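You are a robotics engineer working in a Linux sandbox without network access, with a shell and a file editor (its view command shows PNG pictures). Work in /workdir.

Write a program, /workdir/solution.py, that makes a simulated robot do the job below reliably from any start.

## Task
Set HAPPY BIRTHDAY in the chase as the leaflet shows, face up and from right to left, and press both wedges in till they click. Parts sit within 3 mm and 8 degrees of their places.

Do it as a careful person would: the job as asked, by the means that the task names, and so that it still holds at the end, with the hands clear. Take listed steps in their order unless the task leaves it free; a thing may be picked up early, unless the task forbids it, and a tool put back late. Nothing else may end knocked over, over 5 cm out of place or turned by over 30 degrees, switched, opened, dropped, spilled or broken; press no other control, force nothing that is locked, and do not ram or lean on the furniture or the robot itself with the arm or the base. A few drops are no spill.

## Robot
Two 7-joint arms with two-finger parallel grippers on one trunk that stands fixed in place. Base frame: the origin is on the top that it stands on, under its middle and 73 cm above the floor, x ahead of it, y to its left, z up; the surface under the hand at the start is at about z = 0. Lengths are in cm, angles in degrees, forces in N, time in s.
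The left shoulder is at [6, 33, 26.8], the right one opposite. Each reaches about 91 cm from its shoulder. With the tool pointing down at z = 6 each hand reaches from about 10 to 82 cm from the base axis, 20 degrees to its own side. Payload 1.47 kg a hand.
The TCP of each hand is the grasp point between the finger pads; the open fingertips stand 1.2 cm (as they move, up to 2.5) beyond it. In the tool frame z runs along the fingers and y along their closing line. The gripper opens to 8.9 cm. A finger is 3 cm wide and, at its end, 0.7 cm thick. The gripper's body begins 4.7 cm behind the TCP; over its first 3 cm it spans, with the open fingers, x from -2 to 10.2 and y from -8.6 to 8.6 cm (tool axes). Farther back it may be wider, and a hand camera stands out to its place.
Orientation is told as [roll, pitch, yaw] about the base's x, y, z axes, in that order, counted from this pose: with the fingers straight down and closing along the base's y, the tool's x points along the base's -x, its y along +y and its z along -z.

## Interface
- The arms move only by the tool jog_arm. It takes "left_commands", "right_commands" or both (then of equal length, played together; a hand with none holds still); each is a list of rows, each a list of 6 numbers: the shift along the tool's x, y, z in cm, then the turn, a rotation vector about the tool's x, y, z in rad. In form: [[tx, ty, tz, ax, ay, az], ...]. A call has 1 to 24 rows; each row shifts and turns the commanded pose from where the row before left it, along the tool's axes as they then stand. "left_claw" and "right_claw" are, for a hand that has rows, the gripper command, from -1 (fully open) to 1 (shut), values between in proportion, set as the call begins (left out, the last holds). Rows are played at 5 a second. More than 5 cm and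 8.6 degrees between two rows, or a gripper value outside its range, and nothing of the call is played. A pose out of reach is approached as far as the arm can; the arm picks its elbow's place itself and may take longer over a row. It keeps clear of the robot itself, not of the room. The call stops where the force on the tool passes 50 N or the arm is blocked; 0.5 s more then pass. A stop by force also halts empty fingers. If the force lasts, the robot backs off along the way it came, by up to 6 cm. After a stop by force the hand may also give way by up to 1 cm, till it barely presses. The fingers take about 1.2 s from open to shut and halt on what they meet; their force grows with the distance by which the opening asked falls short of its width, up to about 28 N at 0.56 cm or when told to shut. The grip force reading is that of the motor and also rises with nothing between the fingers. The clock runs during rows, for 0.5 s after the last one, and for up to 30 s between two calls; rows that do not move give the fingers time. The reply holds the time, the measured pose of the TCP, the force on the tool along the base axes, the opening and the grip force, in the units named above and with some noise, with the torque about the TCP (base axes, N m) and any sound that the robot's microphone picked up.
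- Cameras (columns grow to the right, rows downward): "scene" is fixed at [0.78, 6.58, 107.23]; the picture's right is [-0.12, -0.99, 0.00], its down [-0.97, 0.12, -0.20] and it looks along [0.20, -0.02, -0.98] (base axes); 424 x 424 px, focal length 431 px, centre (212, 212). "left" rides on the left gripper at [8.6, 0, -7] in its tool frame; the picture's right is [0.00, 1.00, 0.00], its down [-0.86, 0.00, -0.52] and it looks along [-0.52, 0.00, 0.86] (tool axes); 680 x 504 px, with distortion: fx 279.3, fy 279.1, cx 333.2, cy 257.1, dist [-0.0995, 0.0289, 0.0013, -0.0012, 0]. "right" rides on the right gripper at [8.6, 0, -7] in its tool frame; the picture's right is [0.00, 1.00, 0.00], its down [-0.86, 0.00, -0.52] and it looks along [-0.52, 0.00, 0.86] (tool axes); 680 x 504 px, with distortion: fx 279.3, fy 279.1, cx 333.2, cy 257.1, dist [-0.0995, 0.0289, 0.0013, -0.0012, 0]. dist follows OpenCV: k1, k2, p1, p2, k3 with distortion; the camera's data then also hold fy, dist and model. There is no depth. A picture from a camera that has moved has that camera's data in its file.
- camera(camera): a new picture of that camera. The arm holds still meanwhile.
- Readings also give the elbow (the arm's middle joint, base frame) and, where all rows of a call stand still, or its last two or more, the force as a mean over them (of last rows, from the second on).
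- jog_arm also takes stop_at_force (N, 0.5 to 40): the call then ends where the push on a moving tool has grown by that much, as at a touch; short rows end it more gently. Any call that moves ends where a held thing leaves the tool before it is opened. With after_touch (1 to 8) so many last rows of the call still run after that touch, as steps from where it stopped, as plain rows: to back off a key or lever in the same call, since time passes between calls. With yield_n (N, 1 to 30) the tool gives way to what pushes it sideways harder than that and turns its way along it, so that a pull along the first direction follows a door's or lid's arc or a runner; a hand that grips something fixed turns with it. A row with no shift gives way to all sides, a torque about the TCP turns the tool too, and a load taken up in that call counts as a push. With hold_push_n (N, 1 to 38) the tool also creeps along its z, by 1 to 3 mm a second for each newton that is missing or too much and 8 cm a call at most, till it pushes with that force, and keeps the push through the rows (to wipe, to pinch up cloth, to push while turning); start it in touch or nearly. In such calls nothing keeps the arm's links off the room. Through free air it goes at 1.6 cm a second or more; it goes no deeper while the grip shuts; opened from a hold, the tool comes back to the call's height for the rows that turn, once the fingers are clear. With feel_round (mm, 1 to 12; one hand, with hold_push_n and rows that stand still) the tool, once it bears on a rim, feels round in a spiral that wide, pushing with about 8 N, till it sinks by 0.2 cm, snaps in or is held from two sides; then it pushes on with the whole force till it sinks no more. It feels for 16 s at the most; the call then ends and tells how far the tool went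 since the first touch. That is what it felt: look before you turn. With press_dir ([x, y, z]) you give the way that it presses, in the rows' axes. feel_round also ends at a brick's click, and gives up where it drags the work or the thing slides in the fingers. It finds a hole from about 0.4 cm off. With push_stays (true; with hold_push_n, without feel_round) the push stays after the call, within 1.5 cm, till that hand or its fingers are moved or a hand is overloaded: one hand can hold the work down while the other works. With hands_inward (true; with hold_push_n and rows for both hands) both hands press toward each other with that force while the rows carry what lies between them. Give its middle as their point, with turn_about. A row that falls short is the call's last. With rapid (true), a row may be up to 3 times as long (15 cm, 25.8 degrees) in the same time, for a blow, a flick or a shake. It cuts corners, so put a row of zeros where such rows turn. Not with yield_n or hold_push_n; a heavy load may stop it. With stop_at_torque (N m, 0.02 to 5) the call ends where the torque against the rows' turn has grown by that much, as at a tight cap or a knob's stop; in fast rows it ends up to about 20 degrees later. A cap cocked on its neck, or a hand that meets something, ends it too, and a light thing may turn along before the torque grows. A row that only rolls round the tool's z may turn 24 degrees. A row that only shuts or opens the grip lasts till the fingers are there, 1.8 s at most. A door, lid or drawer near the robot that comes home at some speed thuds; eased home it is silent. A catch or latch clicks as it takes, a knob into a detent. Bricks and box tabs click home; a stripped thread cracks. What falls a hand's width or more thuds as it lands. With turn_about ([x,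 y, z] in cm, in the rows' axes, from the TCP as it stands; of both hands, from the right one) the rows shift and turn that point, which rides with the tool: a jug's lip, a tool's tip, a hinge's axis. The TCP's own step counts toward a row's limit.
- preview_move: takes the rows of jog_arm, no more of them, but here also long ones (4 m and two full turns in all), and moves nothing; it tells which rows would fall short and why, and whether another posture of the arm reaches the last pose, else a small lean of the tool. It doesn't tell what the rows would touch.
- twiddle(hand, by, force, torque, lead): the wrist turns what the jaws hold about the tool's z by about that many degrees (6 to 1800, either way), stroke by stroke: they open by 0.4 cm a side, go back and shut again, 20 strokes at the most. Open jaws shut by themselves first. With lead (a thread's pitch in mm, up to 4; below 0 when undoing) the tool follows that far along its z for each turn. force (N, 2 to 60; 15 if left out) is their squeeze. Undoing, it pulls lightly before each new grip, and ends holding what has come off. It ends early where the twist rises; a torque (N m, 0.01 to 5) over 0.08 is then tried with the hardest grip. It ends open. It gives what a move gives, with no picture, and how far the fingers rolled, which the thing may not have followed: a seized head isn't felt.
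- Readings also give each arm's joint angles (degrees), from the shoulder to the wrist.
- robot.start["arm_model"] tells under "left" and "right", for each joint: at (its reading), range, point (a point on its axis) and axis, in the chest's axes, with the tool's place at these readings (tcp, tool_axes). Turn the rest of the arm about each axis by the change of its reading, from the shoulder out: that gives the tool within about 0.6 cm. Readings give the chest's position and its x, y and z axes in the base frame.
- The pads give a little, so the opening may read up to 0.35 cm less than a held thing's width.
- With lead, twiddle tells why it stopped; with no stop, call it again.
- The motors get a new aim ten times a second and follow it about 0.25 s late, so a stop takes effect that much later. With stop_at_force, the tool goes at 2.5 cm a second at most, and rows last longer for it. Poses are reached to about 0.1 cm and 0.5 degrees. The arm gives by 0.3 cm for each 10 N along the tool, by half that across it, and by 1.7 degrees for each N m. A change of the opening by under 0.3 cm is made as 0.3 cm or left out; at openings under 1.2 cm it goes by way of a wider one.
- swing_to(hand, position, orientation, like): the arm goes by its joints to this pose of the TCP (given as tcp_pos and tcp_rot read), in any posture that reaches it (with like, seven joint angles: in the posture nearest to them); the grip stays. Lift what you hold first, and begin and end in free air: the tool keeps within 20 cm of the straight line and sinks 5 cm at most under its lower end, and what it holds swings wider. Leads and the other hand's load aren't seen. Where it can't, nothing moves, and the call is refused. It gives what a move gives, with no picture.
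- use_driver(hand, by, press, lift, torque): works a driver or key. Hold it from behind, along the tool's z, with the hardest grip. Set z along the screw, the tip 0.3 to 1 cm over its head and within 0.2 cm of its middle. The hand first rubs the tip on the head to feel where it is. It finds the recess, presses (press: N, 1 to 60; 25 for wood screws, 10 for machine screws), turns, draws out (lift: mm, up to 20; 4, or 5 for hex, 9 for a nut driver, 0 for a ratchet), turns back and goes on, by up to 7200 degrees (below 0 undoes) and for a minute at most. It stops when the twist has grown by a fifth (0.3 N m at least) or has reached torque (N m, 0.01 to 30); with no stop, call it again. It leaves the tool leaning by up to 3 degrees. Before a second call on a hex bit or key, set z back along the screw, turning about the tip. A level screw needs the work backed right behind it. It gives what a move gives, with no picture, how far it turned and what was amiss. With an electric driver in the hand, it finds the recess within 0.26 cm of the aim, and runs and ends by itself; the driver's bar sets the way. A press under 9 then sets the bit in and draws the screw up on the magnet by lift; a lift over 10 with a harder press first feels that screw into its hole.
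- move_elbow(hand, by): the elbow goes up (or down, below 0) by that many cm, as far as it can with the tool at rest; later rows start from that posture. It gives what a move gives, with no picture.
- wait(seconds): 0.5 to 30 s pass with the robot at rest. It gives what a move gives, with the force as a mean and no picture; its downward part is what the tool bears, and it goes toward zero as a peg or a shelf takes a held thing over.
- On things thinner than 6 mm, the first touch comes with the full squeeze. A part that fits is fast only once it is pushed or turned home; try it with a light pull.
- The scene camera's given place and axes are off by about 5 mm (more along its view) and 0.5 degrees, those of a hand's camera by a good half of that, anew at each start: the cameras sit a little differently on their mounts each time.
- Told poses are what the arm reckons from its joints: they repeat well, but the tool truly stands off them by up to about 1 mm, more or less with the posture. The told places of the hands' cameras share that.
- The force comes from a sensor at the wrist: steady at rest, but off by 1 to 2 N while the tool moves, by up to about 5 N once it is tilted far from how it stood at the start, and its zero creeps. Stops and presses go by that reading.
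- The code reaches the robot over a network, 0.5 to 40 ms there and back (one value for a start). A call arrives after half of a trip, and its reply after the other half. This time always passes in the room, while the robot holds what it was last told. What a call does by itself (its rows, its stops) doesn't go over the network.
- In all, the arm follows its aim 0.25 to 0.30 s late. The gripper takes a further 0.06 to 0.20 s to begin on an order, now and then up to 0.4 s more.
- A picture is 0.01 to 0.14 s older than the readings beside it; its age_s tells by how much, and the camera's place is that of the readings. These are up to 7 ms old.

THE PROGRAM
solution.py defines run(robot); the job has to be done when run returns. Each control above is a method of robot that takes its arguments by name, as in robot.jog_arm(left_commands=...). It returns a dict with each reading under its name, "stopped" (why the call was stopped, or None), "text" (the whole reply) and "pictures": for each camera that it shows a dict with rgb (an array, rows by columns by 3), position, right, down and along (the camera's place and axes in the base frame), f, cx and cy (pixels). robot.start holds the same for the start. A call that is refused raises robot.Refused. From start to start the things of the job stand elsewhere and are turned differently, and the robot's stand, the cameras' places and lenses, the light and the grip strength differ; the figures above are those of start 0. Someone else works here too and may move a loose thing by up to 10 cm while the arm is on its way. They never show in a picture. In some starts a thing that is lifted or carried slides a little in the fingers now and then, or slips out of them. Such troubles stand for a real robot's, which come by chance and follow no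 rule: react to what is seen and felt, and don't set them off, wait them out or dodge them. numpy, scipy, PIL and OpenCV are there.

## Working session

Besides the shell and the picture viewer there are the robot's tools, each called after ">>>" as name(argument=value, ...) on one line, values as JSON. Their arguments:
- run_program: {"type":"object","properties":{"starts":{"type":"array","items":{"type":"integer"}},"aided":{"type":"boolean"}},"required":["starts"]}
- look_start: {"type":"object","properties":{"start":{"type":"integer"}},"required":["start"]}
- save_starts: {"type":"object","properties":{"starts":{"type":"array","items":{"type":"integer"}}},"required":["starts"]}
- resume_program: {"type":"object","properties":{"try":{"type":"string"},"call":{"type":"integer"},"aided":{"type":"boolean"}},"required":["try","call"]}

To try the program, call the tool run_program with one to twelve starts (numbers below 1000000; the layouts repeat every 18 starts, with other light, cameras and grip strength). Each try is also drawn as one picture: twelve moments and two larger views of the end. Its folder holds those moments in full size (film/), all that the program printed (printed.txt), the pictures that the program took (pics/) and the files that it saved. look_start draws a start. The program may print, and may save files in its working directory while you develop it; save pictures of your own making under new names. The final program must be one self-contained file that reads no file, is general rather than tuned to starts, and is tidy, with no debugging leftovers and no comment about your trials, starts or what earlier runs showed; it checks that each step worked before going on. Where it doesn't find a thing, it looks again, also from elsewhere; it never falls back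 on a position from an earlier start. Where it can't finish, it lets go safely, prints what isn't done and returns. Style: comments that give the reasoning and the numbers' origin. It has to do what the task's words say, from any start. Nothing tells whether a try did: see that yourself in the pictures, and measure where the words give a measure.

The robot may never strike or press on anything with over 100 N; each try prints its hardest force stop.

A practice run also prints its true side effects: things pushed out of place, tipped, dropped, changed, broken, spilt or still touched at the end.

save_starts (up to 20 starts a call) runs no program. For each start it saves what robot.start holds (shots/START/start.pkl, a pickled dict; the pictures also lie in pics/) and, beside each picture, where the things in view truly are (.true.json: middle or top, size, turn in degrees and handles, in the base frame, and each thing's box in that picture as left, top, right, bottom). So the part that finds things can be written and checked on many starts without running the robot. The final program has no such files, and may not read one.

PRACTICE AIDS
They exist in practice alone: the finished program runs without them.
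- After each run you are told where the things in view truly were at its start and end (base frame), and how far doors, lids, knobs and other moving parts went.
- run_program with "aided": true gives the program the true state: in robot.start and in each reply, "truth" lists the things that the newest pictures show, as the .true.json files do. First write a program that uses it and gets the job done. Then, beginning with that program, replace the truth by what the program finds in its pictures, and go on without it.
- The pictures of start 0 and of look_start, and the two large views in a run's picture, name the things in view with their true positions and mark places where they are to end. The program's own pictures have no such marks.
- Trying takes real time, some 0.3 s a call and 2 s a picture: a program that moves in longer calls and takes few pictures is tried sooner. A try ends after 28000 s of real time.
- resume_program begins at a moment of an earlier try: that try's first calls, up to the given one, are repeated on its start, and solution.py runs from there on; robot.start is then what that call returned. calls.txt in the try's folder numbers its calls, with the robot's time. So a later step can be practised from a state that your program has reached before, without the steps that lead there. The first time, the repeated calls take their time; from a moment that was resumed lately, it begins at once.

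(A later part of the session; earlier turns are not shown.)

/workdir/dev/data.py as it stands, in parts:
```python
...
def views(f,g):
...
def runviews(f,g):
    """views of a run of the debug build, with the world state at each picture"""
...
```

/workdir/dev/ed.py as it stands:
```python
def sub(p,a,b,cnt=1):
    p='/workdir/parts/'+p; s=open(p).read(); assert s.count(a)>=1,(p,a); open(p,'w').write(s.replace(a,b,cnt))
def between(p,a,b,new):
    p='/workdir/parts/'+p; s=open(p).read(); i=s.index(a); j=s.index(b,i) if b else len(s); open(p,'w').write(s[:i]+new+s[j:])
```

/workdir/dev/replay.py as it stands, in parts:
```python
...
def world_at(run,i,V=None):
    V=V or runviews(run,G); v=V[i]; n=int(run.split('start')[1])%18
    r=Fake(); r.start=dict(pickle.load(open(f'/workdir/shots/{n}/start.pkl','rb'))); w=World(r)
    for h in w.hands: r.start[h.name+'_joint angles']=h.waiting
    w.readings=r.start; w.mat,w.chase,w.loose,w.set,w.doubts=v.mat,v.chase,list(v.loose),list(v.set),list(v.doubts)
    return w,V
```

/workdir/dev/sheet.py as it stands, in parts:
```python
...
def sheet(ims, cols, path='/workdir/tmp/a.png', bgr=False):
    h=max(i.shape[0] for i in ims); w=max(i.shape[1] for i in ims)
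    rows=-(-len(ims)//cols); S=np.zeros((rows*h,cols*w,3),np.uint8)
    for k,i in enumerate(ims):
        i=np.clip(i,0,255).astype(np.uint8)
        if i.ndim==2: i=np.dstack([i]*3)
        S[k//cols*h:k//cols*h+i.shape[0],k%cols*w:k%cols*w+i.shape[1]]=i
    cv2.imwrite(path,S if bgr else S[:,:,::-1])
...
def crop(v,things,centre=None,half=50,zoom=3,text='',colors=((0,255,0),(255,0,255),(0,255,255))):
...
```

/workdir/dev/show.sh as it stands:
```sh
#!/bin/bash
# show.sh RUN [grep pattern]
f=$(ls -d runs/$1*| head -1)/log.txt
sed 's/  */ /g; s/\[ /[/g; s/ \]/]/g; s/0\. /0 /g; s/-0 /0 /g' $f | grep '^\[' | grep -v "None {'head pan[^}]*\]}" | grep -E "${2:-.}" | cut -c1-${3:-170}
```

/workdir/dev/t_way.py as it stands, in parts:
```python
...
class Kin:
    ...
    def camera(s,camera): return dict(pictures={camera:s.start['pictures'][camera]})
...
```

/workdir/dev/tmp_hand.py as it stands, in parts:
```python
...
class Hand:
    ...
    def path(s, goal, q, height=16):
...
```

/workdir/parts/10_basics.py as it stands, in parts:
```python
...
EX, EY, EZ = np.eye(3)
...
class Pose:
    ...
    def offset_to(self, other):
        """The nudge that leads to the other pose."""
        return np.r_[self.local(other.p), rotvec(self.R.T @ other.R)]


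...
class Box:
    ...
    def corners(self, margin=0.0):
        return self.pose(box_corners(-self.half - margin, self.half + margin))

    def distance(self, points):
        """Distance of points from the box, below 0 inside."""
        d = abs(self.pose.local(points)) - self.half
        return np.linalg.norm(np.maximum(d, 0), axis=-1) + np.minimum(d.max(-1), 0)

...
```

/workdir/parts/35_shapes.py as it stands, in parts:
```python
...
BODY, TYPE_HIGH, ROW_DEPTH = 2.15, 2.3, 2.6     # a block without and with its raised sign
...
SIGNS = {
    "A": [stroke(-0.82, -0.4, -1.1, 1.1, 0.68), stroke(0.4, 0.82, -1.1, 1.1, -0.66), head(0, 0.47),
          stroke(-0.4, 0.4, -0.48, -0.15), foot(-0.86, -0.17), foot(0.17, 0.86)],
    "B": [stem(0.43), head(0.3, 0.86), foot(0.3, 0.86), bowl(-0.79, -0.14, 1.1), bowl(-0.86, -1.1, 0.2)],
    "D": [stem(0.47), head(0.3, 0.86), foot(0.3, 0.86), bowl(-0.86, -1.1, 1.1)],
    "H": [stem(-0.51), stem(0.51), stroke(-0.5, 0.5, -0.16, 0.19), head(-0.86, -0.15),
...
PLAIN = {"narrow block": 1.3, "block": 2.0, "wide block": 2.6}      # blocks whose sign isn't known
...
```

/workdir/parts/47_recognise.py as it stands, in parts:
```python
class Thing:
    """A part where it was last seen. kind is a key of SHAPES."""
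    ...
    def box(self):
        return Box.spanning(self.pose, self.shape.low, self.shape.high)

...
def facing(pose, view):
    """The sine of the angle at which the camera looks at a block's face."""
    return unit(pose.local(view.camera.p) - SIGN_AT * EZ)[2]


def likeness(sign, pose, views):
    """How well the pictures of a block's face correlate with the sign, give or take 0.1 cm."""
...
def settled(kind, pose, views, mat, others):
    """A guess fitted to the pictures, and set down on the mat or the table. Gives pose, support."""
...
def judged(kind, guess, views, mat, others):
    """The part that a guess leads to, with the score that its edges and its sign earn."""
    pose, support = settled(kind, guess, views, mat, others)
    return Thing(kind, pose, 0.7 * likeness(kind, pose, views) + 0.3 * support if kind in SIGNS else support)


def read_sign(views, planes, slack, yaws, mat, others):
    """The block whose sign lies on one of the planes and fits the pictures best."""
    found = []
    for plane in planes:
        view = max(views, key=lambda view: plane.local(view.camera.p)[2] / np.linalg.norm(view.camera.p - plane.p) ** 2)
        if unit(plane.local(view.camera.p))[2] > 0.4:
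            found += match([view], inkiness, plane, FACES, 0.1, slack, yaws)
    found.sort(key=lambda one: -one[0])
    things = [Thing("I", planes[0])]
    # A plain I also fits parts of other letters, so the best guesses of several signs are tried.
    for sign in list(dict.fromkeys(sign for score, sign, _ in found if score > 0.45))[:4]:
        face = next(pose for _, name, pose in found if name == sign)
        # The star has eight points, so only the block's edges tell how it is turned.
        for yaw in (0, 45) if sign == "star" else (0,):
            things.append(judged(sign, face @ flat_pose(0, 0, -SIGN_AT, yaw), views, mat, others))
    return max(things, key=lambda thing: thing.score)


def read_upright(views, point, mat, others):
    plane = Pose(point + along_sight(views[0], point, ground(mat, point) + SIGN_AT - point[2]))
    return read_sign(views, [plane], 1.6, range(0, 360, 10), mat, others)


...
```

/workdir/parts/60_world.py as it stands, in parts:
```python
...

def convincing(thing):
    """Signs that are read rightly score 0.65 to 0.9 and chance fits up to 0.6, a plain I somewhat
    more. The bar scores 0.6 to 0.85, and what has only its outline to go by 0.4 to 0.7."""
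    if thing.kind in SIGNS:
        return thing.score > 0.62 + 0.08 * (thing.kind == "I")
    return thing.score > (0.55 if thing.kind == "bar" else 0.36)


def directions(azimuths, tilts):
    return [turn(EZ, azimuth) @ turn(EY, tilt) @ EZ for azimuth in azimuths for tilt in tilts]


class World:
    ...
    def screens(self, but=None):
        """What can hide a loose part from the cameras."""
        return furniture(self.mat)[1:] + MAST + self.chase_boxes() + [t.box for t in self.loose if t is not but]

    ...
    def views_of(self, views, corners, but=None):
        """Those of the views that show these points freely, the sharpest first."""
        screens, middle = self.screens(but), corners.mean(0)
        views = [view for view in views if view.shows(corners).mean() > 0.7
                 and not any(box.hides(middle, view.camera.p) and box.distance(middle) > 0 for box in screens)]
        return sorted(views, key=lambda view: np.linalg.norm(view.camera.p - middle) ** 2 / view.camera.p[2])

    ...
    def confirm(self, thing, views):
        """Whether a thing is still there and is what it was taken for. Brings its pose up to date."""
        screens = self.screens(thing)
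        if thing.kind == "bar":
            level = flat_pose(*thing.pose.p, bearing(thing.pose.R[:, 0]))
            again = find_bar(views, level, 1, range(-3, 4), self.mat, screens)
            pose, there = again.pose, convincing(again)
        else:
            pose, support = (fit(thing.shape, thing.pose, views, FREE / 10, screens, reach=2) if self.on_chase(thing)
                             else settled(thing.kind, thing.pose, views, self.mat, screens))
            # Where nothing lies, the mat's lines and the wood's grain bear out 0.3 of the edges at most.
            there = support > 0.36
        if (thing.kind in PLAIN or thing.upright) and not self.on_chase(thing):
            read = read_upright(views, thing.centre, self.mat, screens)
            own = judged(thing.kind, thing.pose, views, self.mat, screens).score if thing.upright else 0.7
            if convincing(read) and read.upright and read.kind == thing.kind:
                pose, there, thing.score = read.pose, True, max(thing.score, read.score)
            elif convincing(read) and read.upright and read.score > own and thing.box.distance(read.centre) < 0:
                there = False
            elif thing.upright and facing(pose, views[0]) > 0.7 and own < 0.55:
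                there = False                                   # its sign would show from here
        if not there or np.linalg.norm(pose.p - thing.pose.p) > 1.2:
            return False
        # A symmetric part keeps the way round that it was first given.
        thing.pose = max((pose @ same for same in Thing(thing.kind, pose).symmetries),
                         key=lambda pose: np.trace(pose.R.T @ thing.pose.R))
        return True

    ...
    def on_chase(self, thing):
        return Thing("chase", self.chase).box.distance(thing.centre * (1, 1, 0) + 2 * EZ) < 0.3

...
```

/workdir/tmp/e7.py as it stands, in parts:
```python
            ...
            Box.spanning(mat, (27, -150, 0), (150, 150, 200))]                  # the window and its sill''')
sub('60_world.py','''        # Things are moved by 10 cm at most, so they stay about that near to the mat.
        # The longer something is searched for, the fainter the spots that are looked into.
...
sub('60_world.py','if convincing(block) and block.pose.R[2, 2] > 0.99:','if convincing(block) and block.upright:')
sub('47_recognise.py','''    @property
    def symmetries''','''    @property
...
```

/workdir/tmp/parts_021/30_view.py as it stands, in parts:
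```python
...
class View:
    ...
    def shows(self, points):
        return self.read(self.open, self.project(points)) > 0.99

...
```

```bash
cd /workdir && cat dev/replay.py dev/pv.py; (timeout 500 python3 dev/t_conf.py 025_start22 025_start23 2>&1 | tail -20)
```

```text
"""world_at(run, i): a World as it was when picture i was taken (no robot)"""
import sys; sys.path.insert(0,'/workdir/dev')
from sheet import *
G=lib(); globals().update(G); G['log']=print
np.set_printoptions(precision=2,suppress=True,linewidth=200)
class Fake: pass
def world_at(run,i,V=None):
    V=V or runviews(run,G); v=V[i]; n=int(run.split('start')[1])%18
    r=Fake(); r.start=dict(pickle.load(open(f'/workdir/shots/{n}/start.pkl','rb'))); w=World(r)
    for h in w.hands: r.start[h.name+'_joint angles']=h.waiting
    w.readings=r.start; w.mat,w.chase,w.loose,w.set,w.doubts=v.mat,v.chase,list(v.loose),list(v.set),list(v.doubts)
    return w,V
"""pv.py RUN i j ... : crops about the fingertips with overlays of what was believed"""
import sys; sys.path.insert(0,'/workdir/dev')
from sheet import *
G=lib(); globals().update(G)
V=runviews(sys.argv[1],G); ims=[]
for a in sys.argv[2:]:
    v=V[int(a.rstrip('fn'))]
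    th=[] if 'n' in a else ([Thing('chase',v.chase)] if v.chase else [])+([v.held.moved(v.tool)] if v.held else [])+[t.moved(v.chase) for t in v.set]+v.loose
    c=v.camera((0,0,10)) if 'f' in a else v.tool((0,0,6))
    ims.append(crop(v,th,c,half=250 if 'f' in a else 125,zoom=1 if 'f' in a else 2,text=a))
sheet(ims,3 if len(ims)>4 else 2)
   lost 30 H [47.13 34.8   1.98] 0.71 0.58 19 0.74
   lost 62 A [18.54 -2.28  1.07] 0.34 0.74 21 0.57
   lost 67 D [ 43.78 -30.55   1.97] 0.52 0.76 18 0.72
   lost 69 A [18.54 -2.28  1.07] 0.35 0.76 22 0.55
   lost 70 D [ 43.78 -30.55   1.97] 0.62 0.73 19 0.71
   lost 75 A [18.54 -2.28  1.07] 0.38 0.71 23 0.36
   lost 80 A [18.54 -2.28  1.07] 0.3 0.69 23 0.22
   lost 81 A [18.54 -2.28  1.07] 0.28 0.69 20 0.56
   lost 83 A [18.54 -2.28  1.07] 0.2 0.75 22 0.23
   lost 104 A [18.54 -2.28  1.07] 0.24 0.84 19 0.43
   lost 107 A [18.54 -2.28  1.07] 0.33 0.81 20 0.53
025_start22 kept 67 of 78 empty 45 [0.28 0.34 0.36 0.38]
025_start23 kept 49 of 49 empty 31 [0.26 0.28 0.29 0.39]
```

```bash
cd /workdir && dev/show.sh 025_start25 'examined|pick B|pick P|looking|TROUBLE|DROP' 220 | head -30; python3 dev/pv.py 025_start25 17 23 54 57
```

```text
[150 p41 232s] pick P right True 0.83 [0.04 0.06 0 0 0 1.44] [48.6 11.56 1.98] True 0.0
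[172 p44 261s] pick P right True 0.8 [0.04 0 0 0 0 -1.43] [36.01 -42.42 1.97] True 0.0
[245 p54 365s] pick B left True 0.84 [0.04 -0.06 0 0 0 0.64] [34.24 16.37 1.97] True 0.3
[263 p58 390s] looking for B ['wedge', 'wedge', 'D', 'A', 'Y', 'H', 'I', 'block', 'block', 'block'] []
[267 p59 412s] looking for B ['wedge', 'wedge', 'D', 'A', 'Y', 'H', 'I', 'block', 'block'] [array([17.77, -28.34, 1.1]), array([17.77, -26.74, 1.1])]
[277 p63 430s] looking for B ['wedge', 'wedge', 'D', 'A', 'Y', 'H', 'I', 'block', 'block', 'block'] []
[296 p65 487s] looking for B ['wedge', 'wedge', 'D', 'A', 'Y', 'H', 'I', 'block', 'block', 'block'] []
[300 p66 506s] looking for B ['wedge', 'wedge', 'D', 'A', 'Y', 'H', 'I', 'block', 'block'] []
[319 p68 548s] looking for B ['wedge', 'wedge', 'D', 'A', 'Y', 'H', 'I', 'block', 'block'] []
[328 p72 563s] looking for B ['wedge', 'wedge', 'D', 'A', 'Y', 'H', 'I', 'block', 'T'] []
[337 p76 581s] looking for B ['wedge', 'wedge', 'D', 'A', 'Y', 'H', 'I', 'T'] []
[375 p92 646s] pick B right True 0.81 [0.05 -0.11 0 0 0 0.63] [26.51 21.22 1.97] True 0.8
[416 p97 704s] looking for R ['wedge', 'wedge', 'D', 'A', 'Y', 'T', 'H'] []
[445 p111 742s] looking for R ['wedge', 'wedge', 'D', 'A', 'Y', 'T', 'H'] []
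[455 p116 758s] looking for R ['wedge', 'wedge', 'D', 'A', 'Y', 'T', 'H'] []
[486 p130 809s] looking for R ['wedge', 'wedge', 'D', 'A', 'Y', 'T', 'H'] []
[516 p144 856s] looking for R ['wedge', 'wedge', 'D', 'A', 'Y', 'T', 'H', 'block'] []
[534 p146 897s] looking for R ['wedge', 'wedge', 'D', 'A', 'Y', 'T', 'H', 'block'] []
```

```bash
cd /workdir && cat > dev/t_c2.py <<'E'
import sys; sys.path.insert(0,'/workdir/dev')
from replay import *
run=sys.argv[1]; V=runviews(run,G); ims=[]
for a in sys.argv[2:]:
    i,k=a.split(':'); i=int(i); v=V[i]
    w,_=world_at(run,i,V)
    for t in w.loose:
        if t.kind==k and np.linalg.norm(t.centre-v.camera.p)<25 and w.views_of([v],t.box.corners(),t):
            sc=w.screens(t)
            pose,sup=settled(t.kind,t.pose,[v],w.mat,sc)
            read=read_upright([v],t.centre,w.mat,sc)
            own=judged(t.kind,t.pose,[v],w.mat,sc)
            print(i,k,t.centre,t.upright,'sup',round(sup,2),t.pose.offset_to(pose),'read',read.kind,round(read.score,2),read.upright,t.pose.offset_to(read.pose),'own',round(own.score,2))
            ims.append(crop(v,[t],t.centre,half=60,zoom=3,text=a)); ims.append(crop(v,[read],t.centre,half=60,zoom=3,text=a+' read'))
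sheet(ims,4)
E
python3 dev/t_c2.py 025_start22 30:H 67:D 70:D 62:A 80:A 104:A
```

```text
30 H [47.13 34.8   1.98] True sup 0.71 [-0.26 -0.1   0.    0.    0.    0.94] read I 0.75 True [ 0.19 -0.09 -0.    0.    0.    1.9 ] own 0.74
67 D [ 43.78 -30.55   1.97] True sup 0.52 [ 0.06 -0.02 -0.    0.    0.   -1.01] read I 0.72 True [  0.42  -0.01  -0.     0.    -0.01 178.59] own 0.72
70 D [ 43.78 -30.55   1.97] True sup 0.62 [-0.   -0.05  0.    0.   -0.   -2.51] read I 0.73 True [  0.46  -0.08   0.    -0.    -0.   178.6 ] own 0.71
62 A [18.54 -2.28  1.07] True sup 0.34 [ 0.03 -0.05  0.   -0.    0.   -4.09] read A 0.75 False [  0.37   0.44   0.39  12.01 -11.23   1.96] own 0.57
80 A [18.54 -2.28  1.07] True sup 0.3 [ 0.11  0.14  0.   -0.    0.   -1.76] read A 0.75 False [ 0.12  0.17  0.44 11.93 -7.89 -3.92] own 0.22
104 A [18.54 -2.28  1.07] True sup 0.24 [ 0.11 -0.12  0.   -0.    0.    1.98] read A 0.8 False [  0.28   0.23   0.45  12.34 -10.96   1.5 ] own 0.43
```

View /workdir/tmp/a.png

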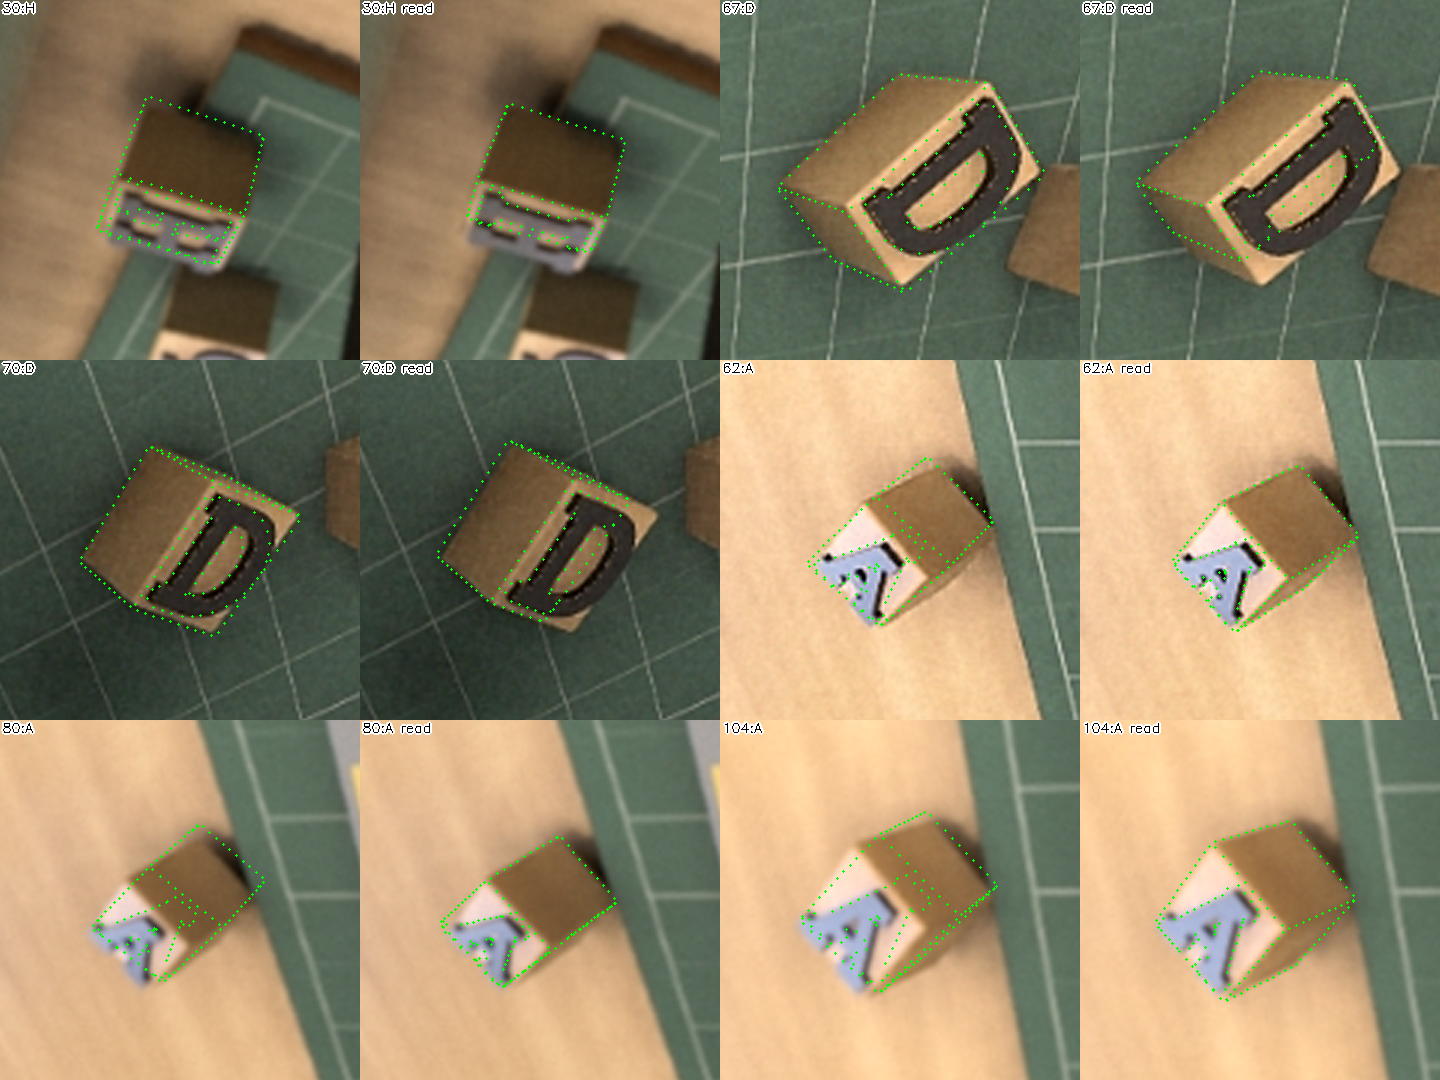

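```bash
cd /workdir && python3 dev/t_c2.py 025_start25 17:B 23:P 54:B 57:B; cat dev/ed.py
```

```text
17 B [34.3  16.35  1.97] True sup 0.68 [-0.04 -0.03  0.   -0.    0.    1.95] read I 0.66 True [ 0.33 -0.02  0.   -0.    0.    1.65] own 0.2
23 P [ 36.   -42.39   1.98] True sup 0.61 [ 0.11  0.1  -0.   -0.   -0.   -1.66] read Y 0.43 True [  -1.66   -2.27   -0.      0.     -0.   -128.88] own 0.18
54 B [34.24 16.37  1.97] True sup 0.29 [-1.3   0.86  0.47 14.3  17.94 10.93] read B 0.3 True [-1.62  2.43  0.    0.   -0.   57.97] own 0.09
57 B [34.24 16.37  1.97] True sup 0.16 [-0.06 -0.15  0.   -0.    0.    5.62] read P 0.31 True [ 1.41  1.7   0.    0.    0.   58.94] own 0.08
def sub(p,a,b,cnt=1):
    p='/workdir/parts/'+p; s=open(p).read(); assert s.count(a)>=1,(p,a); open(p,'w').write(s.replace(a,b,cnt))
def between(p,a,b,new):
    p='/workdir/parts/'+p; s=open(p).read(); i=s.index(a); j=s.index(b,i) if b else len(s); open(p,'w').write(s[:i]+new+s[j:])
```

View /workdir/tmp/a.png

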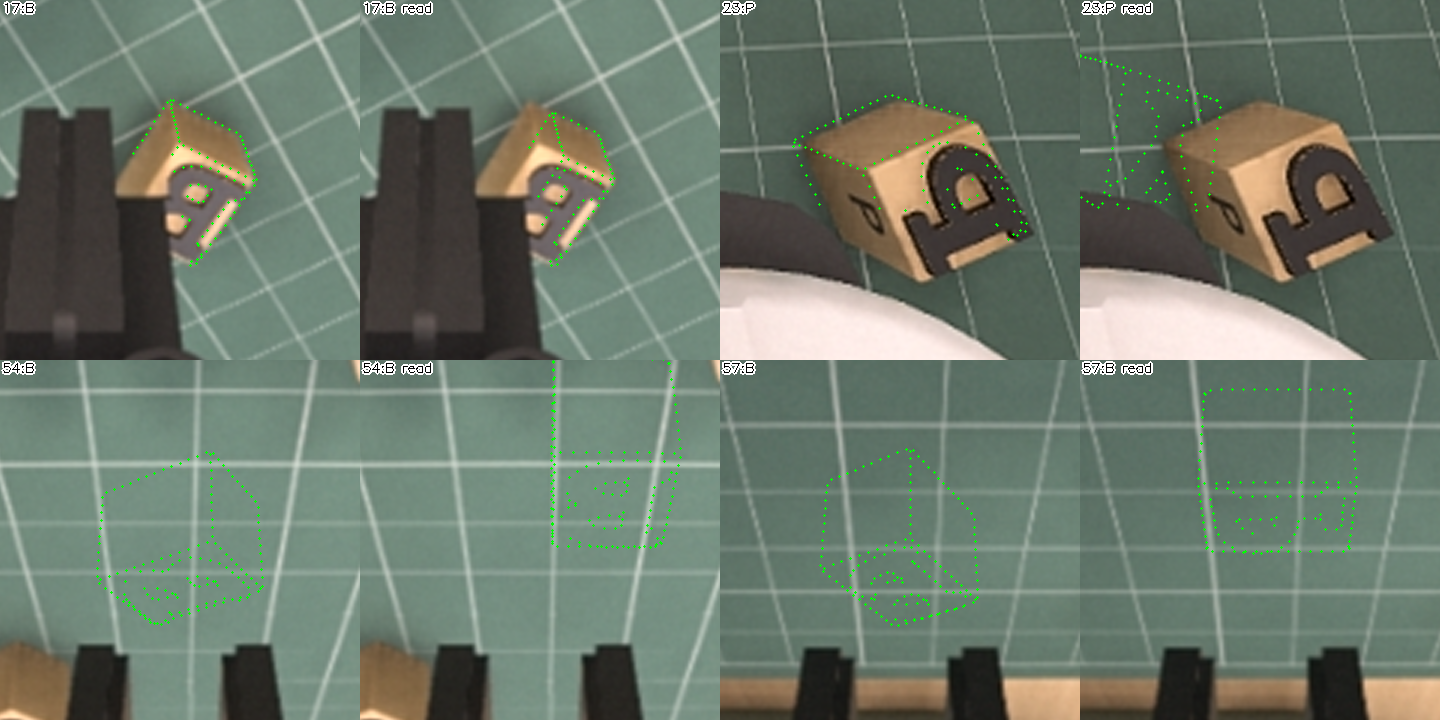

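```bash
cd /workdir && python3 - <<'E'
import sys; sys.path.insert(0,'dev')
from ed import *
sub('47_recognise.py','''    return Thing(kind, pose, 0.7 * likeness(kind, pose, views) + 0.3 * support if kind in SIGNS else support)
''','''    if kind not in SIGNS:
        return Thing(kind, pose, support)
    # A plain I also fits the stem of any other letter, nearly as well as that letter itself.
    return Thing(kind, pose, 0.7 * likeness(kind, pose, views) + 0.3 * support - 0.08 * (kind == "I"))
''')
sub('47_recognise.py','''    # A plain I also fits parts of other letters, so the best guesses of several signs are tried.
''','''    # Some signs share their strokes, so the best guesses of several are tried.
''')
between('60_world.py','def convincing','def directions','''def convincing(thing):
    """Signs that are read rightly score 0.65 to 0.9 and chance fits up to 0.6. The bar scores
    0.6 to 0.85, and what has only its outline to go by 0.4 to 0.7."""
    return thing.score > (0.62 if thing.kind in SIGNS else 0.55 if thing.kind == "bar" else 0.36)


''')
between('60_world.py','            # Where nothing lies, the mat','        if not there or','''            # Where nothing lies, the mat's lines and the wood's grain bear out 0.2 to 0.38 of the edges.
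            there = support > 0.38
        face = thing.pose(thing.shape.corners * (1, 1, 0) + BODY * EZ)
        if (thing.kind in PLAIN or thing.upright) and views[0].shows(face).all() and not self.on_chase(thing):
            read = read_upright(views, thing.centre, self.mat, screens)
            own = judged(thing.kind, thing.pose, views, self.mat, screens).score if thing.upright else 0.7
            if convincing(read) and read.kind == thing.kind and (read.upright or read.score > own):
                pose, there, thing.score = read.pose, True, max(thing.score, read.score)
            elif convincing(read) and read.upright and read.score > own and thing.box.distance(read.centre) < 0:
                there = False
            elif thing.upright and facing(pose, views[0]) > 0.7 and own < 0.55:
                there = False                                   # its sign would show from here
''')
E
python3 dev/build.py dev/debug.py; (timeout 280 python3 dev/t_conf.py 025_start22 025_start25 2>&1 | tail -20)
```

```text
   lost 32 B [48.29 26.01  1.98] 0.25 0.89 10 0.49
   lost 75 A [18.54 -2.28  1.07] 0.38 0.71 23 0.36
025_start22 kept 76 of 78 empty 45 [0.28 0.34 0.36 0.38]
   lost 54 B [34.24 16.37  1.97] 0.29 0.53 17 0.09
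   lost 55 B [34.24 16.37  1.97] 0.1 0.71 17 0.04
   lost 56 B [34.24 16.37  1.97] 0.15 0.52 17 0.11
   lost 57 B [34.24 16.37  1.97] 0.16 0.53 17 0.08
025_start25 kept 59 of 63 empty 43 [0.19 0.21 0.26 0.26]
```

>>> run_program(starts=[21,27,28,29,30,32])

```text
start 21: the program ran to its end; ended at 938 s after 584 calls; force stops 0; side effects: none; picture: runs/026_start21/film.png
truly, at the start (base frame, cm): type chase middle [29.5, 3.0, 1.9], turned -90.0 degrees; spacing bar middle [45.6, 23.7, 1.6], turned 76.0 degrees; star block middle [42.8, 6.3, 2.1], turned -49.0 degrees; letter h block middle [32.0, 38.3, 2.1], turned -47.0 degrees; letter p block middle [41.1, 39.0, 2.1], turned -79.0 degrees; letter p block middle [45.0, -28.9, 2.1], turned -79.0 degrees; letter y block middle [21.0, 28.9, 2.1], turned -9.0 degrees; star block middle [22.8, 36.0, 2.1], turned -152.0 degrees; letter b block middle [34.3, 32.4, 2.1], turned -85.0 degrees; letter i block middle [45.9, -16.7, 2.1], turned -180.0 degrees; letter r block middle [21.0, -1.2, 2.1], turned 94.0 degrees; letter t block middle [23.3, -12.1, 2.1], turned 55.0 degrees; letter h block middle [45.5, -21.0, 2.1], turned 109.0 degrees; letter d block middle [43.8, -33.0, 2.1], turned 172.0 degrees; letter a block middle [33.6, -32.0, 2.1], turned -54.0 degrees; letter y block middle [22.5, 16.5, 2.1], turned 150.0 degrees
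truly, at the end (base frame, cm): type chase middle [29.5, 3.0, 1.9], turned -90.0 degrees; spacing bar middle [29.5, 2.9, 2.7], turned -90.0 degrees; star block middle [31.7, -4.1, 3.2], turned 90.0 degrees; letter h block middle [27.3, 2.9, 3.2], turned 90.0 degrees; letter a block middle [27.3, 6.9, 3.2], turned -90.0 degrees; letter p block middle [31.7, 4.2, 3.2], turned -90.0 degrees; letter p block middle [31.7, 2.2, 3.2], turned -90.0 degrees; letter y block middle [27.3, 8.9, 3.2], turned -90.0 degrees; star block middle [31.7, 8.6, 3.2], turned -90.0 degrees; letter b block middle [27.3, -4.4, 3.2], turned -90.0 degrees; letter i block middle [27.3, -2.8, 3.2], turned 90.0 degrees; letter r block middle [27.3, -1.1, 3.2], turned -90.0 degrees; letter t block middle [27.3, 0.9, 3.2], turned -90.0 degrees; letter h block middle [31.7, -1.8, 3.2], turned -90.0 degrees; letter d block middle [27.3, 4.9, 3.2], turned -90.0 degrees; letter a block middle [31.7, 0.2, 3.2], turned -90.0 degrees
HAPPY BIRTHDAY is set and both wedges have clicked.

start 27: the program ran to its end; ended at 939 s after 622 calls; force stops 0; side effects: none; picture: runs/026_start27/film.png
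truly, at the start (base frame, cm): type chase middle [29.5, -12.0, 1.9], turned -90.0 degrees; spacing bar middle [46.7, 0.5, 1.6], turned -94.0 degrees; star block middle [36.1, -31.0, 2.1], turned 99.0 degrees; letter h block middle [47.9, 14.9, 2.1], turned -44.0 degrees; letter a block middle [19.2, -1.5, 1.6], turned -126.0 degrees; letter p block middle [41.6, 19.5, 2.1], turned -15.0 degrees; letter p block middle [48.8, -34.9, 2.1], turned 98.0 degrees; letter y block middle [13.7, 14.8, 1.2], turned 78.0 degrees; star block middle [8.8, 15.8, 1.2], turned 92.0 degrees; letter b block middle [31.8, 21.7, 2.1], turned 114.0 degrees; letter i block middle [45.6, -27.5, 2.1], turned -94.0 degrees; letter r block middle [27.7, -26.4, 2.1], turned -105.0 degrees; letter t block middle [28.6, -35.5, 2.1], turned -30.0 degrees; letter h block middle [32.9, -36.6, 2.1], turned -39.0 degrees; letter d block middle [41.2, -34.6, 2.1], turned -158.0 degrees; letter a block middle [44.4, -46.9, 2.1], turned -39.0 degrees
truly, at the end (base frame, cm): type chase middle [29.5, -12.0, 1.9], turned -90.0 degrees; spacing bar middle [29.5, -12.1, 2.7], turned 90.0 degrees; star block middle [31.7, -6.4, 3.2], turned -90.0 degrees; letter h block middle [31.7, -16.8, 3.2], turned -90.0 degrees; letter a block middle [27.3, -8.1, 3.2], turned -90.0 degrees; letter p block middle [31.7, -10.8, 3.2], turned -90.0 degrees; letter p block middle [31.7, -12.8, 3.2], turned -90.0 degrees; letter y block middle [27.3, -6.1, 3.2], turned -90.0 degrees; star block middle [31.7, -19.1, 3.2], turned 90.0 degrees; letter b block middle [27.4, -19.4, 3.2], turned -90.0 degrees; letter i block middle [27.4, -17.8, 3.2], turned -90.0 degrees; letter r block middle [27.4, -16.1, 3.2], turned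 -90.0 degrees; letter t block middle [27.4, -14.1, 3.2], turned -90.0 degrees; letter h block middle [27.3, -12.1, 3.2], turned 90.0 degrees; letter d block middle [27.3, -10.1, 3.2], turned -90.0 degrees; letter a block middle [31.7, -14.8, 3.2], turned -90.0 degrees
Trying again: the star slipped out of the fingers
HAPPY BIRTHDAY is set and both wedges have clicked.

start 28: the program ran to its end; ended at 892 s after 588 calls; force stops 0; side effects: none; picture: runs/026_start28/film.png
truly, at the start (base frame, cm): type chase middle [29.5, -12.0, 1.9], turned -90.0 degrees; spacing bar middle [31.0, -26.8, 1.6], turned -8.0 degrees; star block middle [48.3, -27.1, 2.1], turned 35.0 degrees; letter h block middle [30.3, 22.6, 2.1], turned 7.0 degrees; letter a block middle [21.4, -0.2, 2.1], turned 126.0 degrees; letter p block middle [47.4, 21.8, 2.1], turned 134.0 degrees; letter p block middle [45.4, -47.1, 2.1], turned -5.0 degrees; letter y block middle [10.7, 5.6, 1.2], turned -15.0 degrees; star block middle [22.3, 26.9, 1.2], turned -96.0 degrees; letter b block middle [38.2, 13.2, 2.1], turned 69.0 degrees; letter i block middle [47.7, -8.7, 2.1], turned 104.0 degrees; letter r block middle [13.7, -22.8, 1.2], turned -30.0 degrees; letter t block middle [21.4, -37.5, 2.1], turned -54.0 degrees; letter h block middle [48.3, -37.2, 2.1], turned 134.0 degrees; letter d block middle [43.2, -38.6, 2.1], turned 89.0 degrees; letter a block middle [37.6, -44.5, 2.1], turned 132.0 degrees
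truly, at the end (base frame, cm): type chase middle [29.5, -12.0, 1.9], turned -90.0 degrees; spacing bar middle [29.6, -12.1, 2.7], turned 90.0 degrees; star block middle [31.7, -19.1, 3.2], turned -90.0 degrees; letter h block middle [31.7, -16.8, 3.2], turned -90.0 degrees; letter a block middle [31.7, -14.8, 3.2], turned -90.0 degrees; letter p block middle [31.7, -12.8, 3.2], turned -90.0 degrees; letter p block middle [31.7, -10.8, 3.2], turned -90.0 degrees; letter y block middle [27.4, -6.1, 3.2], turned -90.0 degrees; star block middle [31.7, -6.4, 3.2], turned -90.0 degrees; letter b block middle [27.4, -19.4, 3.2], turned -90.0 degrees; letter i block middle [27.4, -17.8, 3.2], turned 90.0 degrees; letter r block middle [27.4, -16.1, 3.2], turned -90.0 degrees; letter t block middle [27.4, -14.1, 3.2], turned -90.0 degrees; letter h block middle [27.4, -12.1, 3.2], turned -90.0 degrees; letter d block middle [27.4, -10.1, 3.2], turned -90.0 degrees; letter a block middle [27.3, -8.1, 3.2], turned -90.0 degrees
HAPPY BIRTHDAY is set and both wedges have clicked.

start 29: the program ran to its end; ended at 847 s after 569 calls; force stops 0; side effects: none; picture: runs/026_start29/film.png
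truly, at the start (base frame, cm): type chase middle [32.0, -0.6, 1.9], turned 85.0 degrees; spacing bar middle [41.0, -2.0, 1.6], turned -90.0 degrees; star block middle [39.8, -14.7, 2.1], turned -140.0 degrees; letter h block middle [38.2, 33.9, 2.1], turned 164.0 degrees; letter a block middle [10.1, 3.1, 1.2], turned -129.0 degrees; letter p block middle [46.0, 22.0, 2.1], turned -13.0 degrees; letter p block middle [46.8, -28.4, 2.1], turned 98.0 degrees; letter y block middle [26.5, 23.7, 2.1], turned 148.0 degrees; star block middle [21.8, 32.7, 2.1], turned 12.0 degrees; letter b block middle [47.2, 26.3, 2.1], turned 176.0 degrees; letter i block middle [47.5, 3.5, 2.1], turned 38.0 degrees; letter r block middle [12.6, -13.3, 1.2], turned -82.0 degrees; letter t block middle [21.6, -27.3, 2.1], turned 65.0 degrees; letter h block middle [32.3, -35.3, 2.1], turned -68.0 degrees; letter d block middle [46.2, -35.7, 2.1], turned 121.0 degrees; letter a block middle [40.1, -31.2, 2.1], turned 10.0 degrees
truly, at the end (base frame, cm): type chase middle [32.0, -0.6, 1.9], turned 85.0 degrees; spacing bar middle [32.0, -0.5, 2.7], turned -95.0 degrees; star block middle [30.5, 6.7, 3.2], turned -95.0 degrees; letter h block middle [30.3, 4.4, 3.2], turned 85.0 degrees; letter a block middle [33.8, -4.6, 3.2], turned 85.0 degrees; letter p block middle [29.7, -1.6, 3.2], turned 85.0 degrees; letter p block middle [29.9, 0.4, 3.2], turned 85.0 degrees; letter y block middle [29.5, -3.6, 3.2], turned 85.0 degrees; star block middle [29.3, -5.9, 3.2], turned 85.0 degrees; letter b block middle [34.9, 6.6, 3.2], turned 85.0 degrees; letter i block middle [34.7, 5.0, 3.2], turned 85.0 degrees; letter r block middle [34.6, 3.3, 3.2], turned 85.0 degrees; letter t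 block middle [34.4, 1.3, 3.2], turned 85.0 degrees; letter h block middle [34.2, -0.7, 3.2], turned 85.0 degrees; letter d block middle [34.0, -2.6, 3.2], turned 85.0 degrees; letter a block middle [30.1, 2.4, 3.2], turned 85.0 degrees
HAPPY BIRTHDAY is set and both wedges have clicked.

start 30: the program ran to its end; ended at 804 s after 524 calls; force stops 0; side effects: none; picture: runs/026_start30/film.png
truly, at the start (base frame, cm): type chase middle [29.5, -12.0, 1.9], turned -90.0 degrees; spacing bar middle [47.8, -19.8, 1.6], turned -87.0 degrees; star block middle [39.2, -30.6, 2.1], turned -95.0 degrees; letter h block middle [32.0, 21.0, 2.1], turned 28.0 degrees; letter a block middle [11.8, -13.0, 1.2], turned -100.0 degrees; letter p block middle [41.8, 22.9, 2.1], turned 135.0 degrees; letter p block middle [44.0, -38.7, 2.1], turned 74.0 degrees; letter y block middle [17.7, 23.6, 1.2], turned 1.0 degrees; star block middle [19.1, 12.4, 1.2], turned -92.0 degrees; letter b block middle [47.4, 16.6, 2.1], turned 178.0 degrees; letter i block middle [38.4, -24.3, 2.1], turned -173.0 degrees; letter r block middle [28.2, -40.8, 2.1], turned -59.0 degrees; letter t block middle [15.8, -19.8, 1.2], turned 0.0 degrees; letter h block middle [31.0, -47.4, 2.1], turned -84.0 degrees; letter d block middle [39.0, -44.5, 2.1], turned -49.0 degrees; letter a block middle [47.1, -44.8, 2.1], turned -126.0 degrees
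truly, at the end (base frame, cm): type chase middle [29.5, -12.0, 1.9], turned -90.0 degrees; spacing bar middle [29.5, -12.1, 2.7], turned 90.0 degrees; star block middle [31.7, -19.1, 3.2], turned -90.0 degrees; letter h block middle [31.7, -16.8, 3.2], turned -90.0 degrees; letter a block middle [27.3, -8.1, 3.2], turned -90.0 degrees; letter p block middle [31.7, -10.8, 3.2], turned -90.0 degrees; letter p block middle [31.7, -12.8, 3.2], turned -90.0 degrees; letter y block middle [27.3, -6.1, 3.2], turned -90.0 degrees; star block middle [31.6, -6.5, 3.2], turned 90.0 degrees; letter b block middle [27.4, -19.4, 3.2], turned -90.0 degrees; letter i block middle [27.4, -17.8, 3.2], turned 90.0 degrees; letter r block middle [27.3, -16.1, 3.2], turned -90.0 degrees; letter t block middle [27.3, -14.1, 3.2], turned -90.0 degrees; letter h block middle [27.3, -12.1, 3.2], turned -90.0 degrees; letter d block middle [27.3, -10.1, 3.2], turned -90.0 degrees; letter a block middle [31.7, -14.8, 3.2], turned -90.0 degrees
Trying again: the bar slipped out of the fingers
HAPPY BIRTHDAY is set and both wedges have clicked.

start 32: the program ran to its end; ended at 970 s after 621 calls; force stops 0; side effects: none; picture: runs/026_start32/film.png
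truly, at the start (base frame, cm): type chase middle [29.5, -12.0, 1.9], turned -90.0 degrees; spacing bar middle [46.2, 7.2, 1.6], turned -96.0 degrees; star block middle [46.7, -17.5, 2.1], turned 27.0 degrees; letter h block middle [39.7, 15.5, 2.1], turned 120.0 degrees; letter a block middle [15.6, -13.5, 1.2], turned -83.0 degrees; letter p block middle [34.3, 24.4, 2.1], turned -71.0 degrees; letter p block middle [46.4, -35.1, 2.1], turned -170.0 degrees; letter y block middle [13.1, 17.6, 1.2], turned -115.0 degrees; star block middle [19.3, 24.5, 1.7], turned -135.0 degrees; letter b block middle [30.2, 13.1, 2.1], turned -135.0 degrees; letter i block middle [42.9, -22.5, 2.1], turned 149.0 degrees; letter r block middle [18.9, -33.0, 1.5], turned -107.0 degrees; letter t block middle [29.6, -29.1, 2.1], turned 104.0 degrees; letter h block middle [48.5, -39.5, 2.1], turned -153.0 degrees; letter d block middle [41.4, -44.5, 2.1], turned 74.0 degrees; letter a block middle [41.5, -39.9, 2.1], turned -166.0 degrees
truly, at the end (base frame, cm): type chase middle [29.5, -12.0, 1.9], turned -90.0 degrees; spacing bar middle [29.6, -12.1, 2.7], turned 90.0 degrees; star block middle [31.7, -19.1, 3.2], turned -90.0 degrees; letter h block middle [31.7, -16.8, 3.2], turned 90.0 degrees; letter a block middle [27.4, -8.1, 3.2], turned -90.0 degrees; letter p block middle [31.7, -10.8, 3.2], turned -90.0 degrees; letter p block middle [31.7, -12.8, 3.2], turned -90.0 degrees; letter y block middle [31.7, -8.8, 3.2], turned -90.0 degrees; star block middle [31.7, -6.4, 3.2], turned -90.0 degrees; letter b block middle [27.3, -19.4, 3.2], turned -90.0 degrees; letter i block middle [27.4, -17.8, 3.2], turned 90.0 degrees; letter r block middle [27.4, -16.1, 3.2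], turned -90.0 degrees; letter t block middle [27.4, -14.1, 3.2], turned -90.0 degrees; letter h block middle [27.4, -12.1, 3.2], turned 90.0 degrees; letter d block middle [27.4, -10.1, 3.2], turned -90.0 degrees; letter a block middle [31.7, -14.8, 3.2], turned -90.0 degrees
HAPPY BIRTHDAY is set and both wedges have clicked.
```

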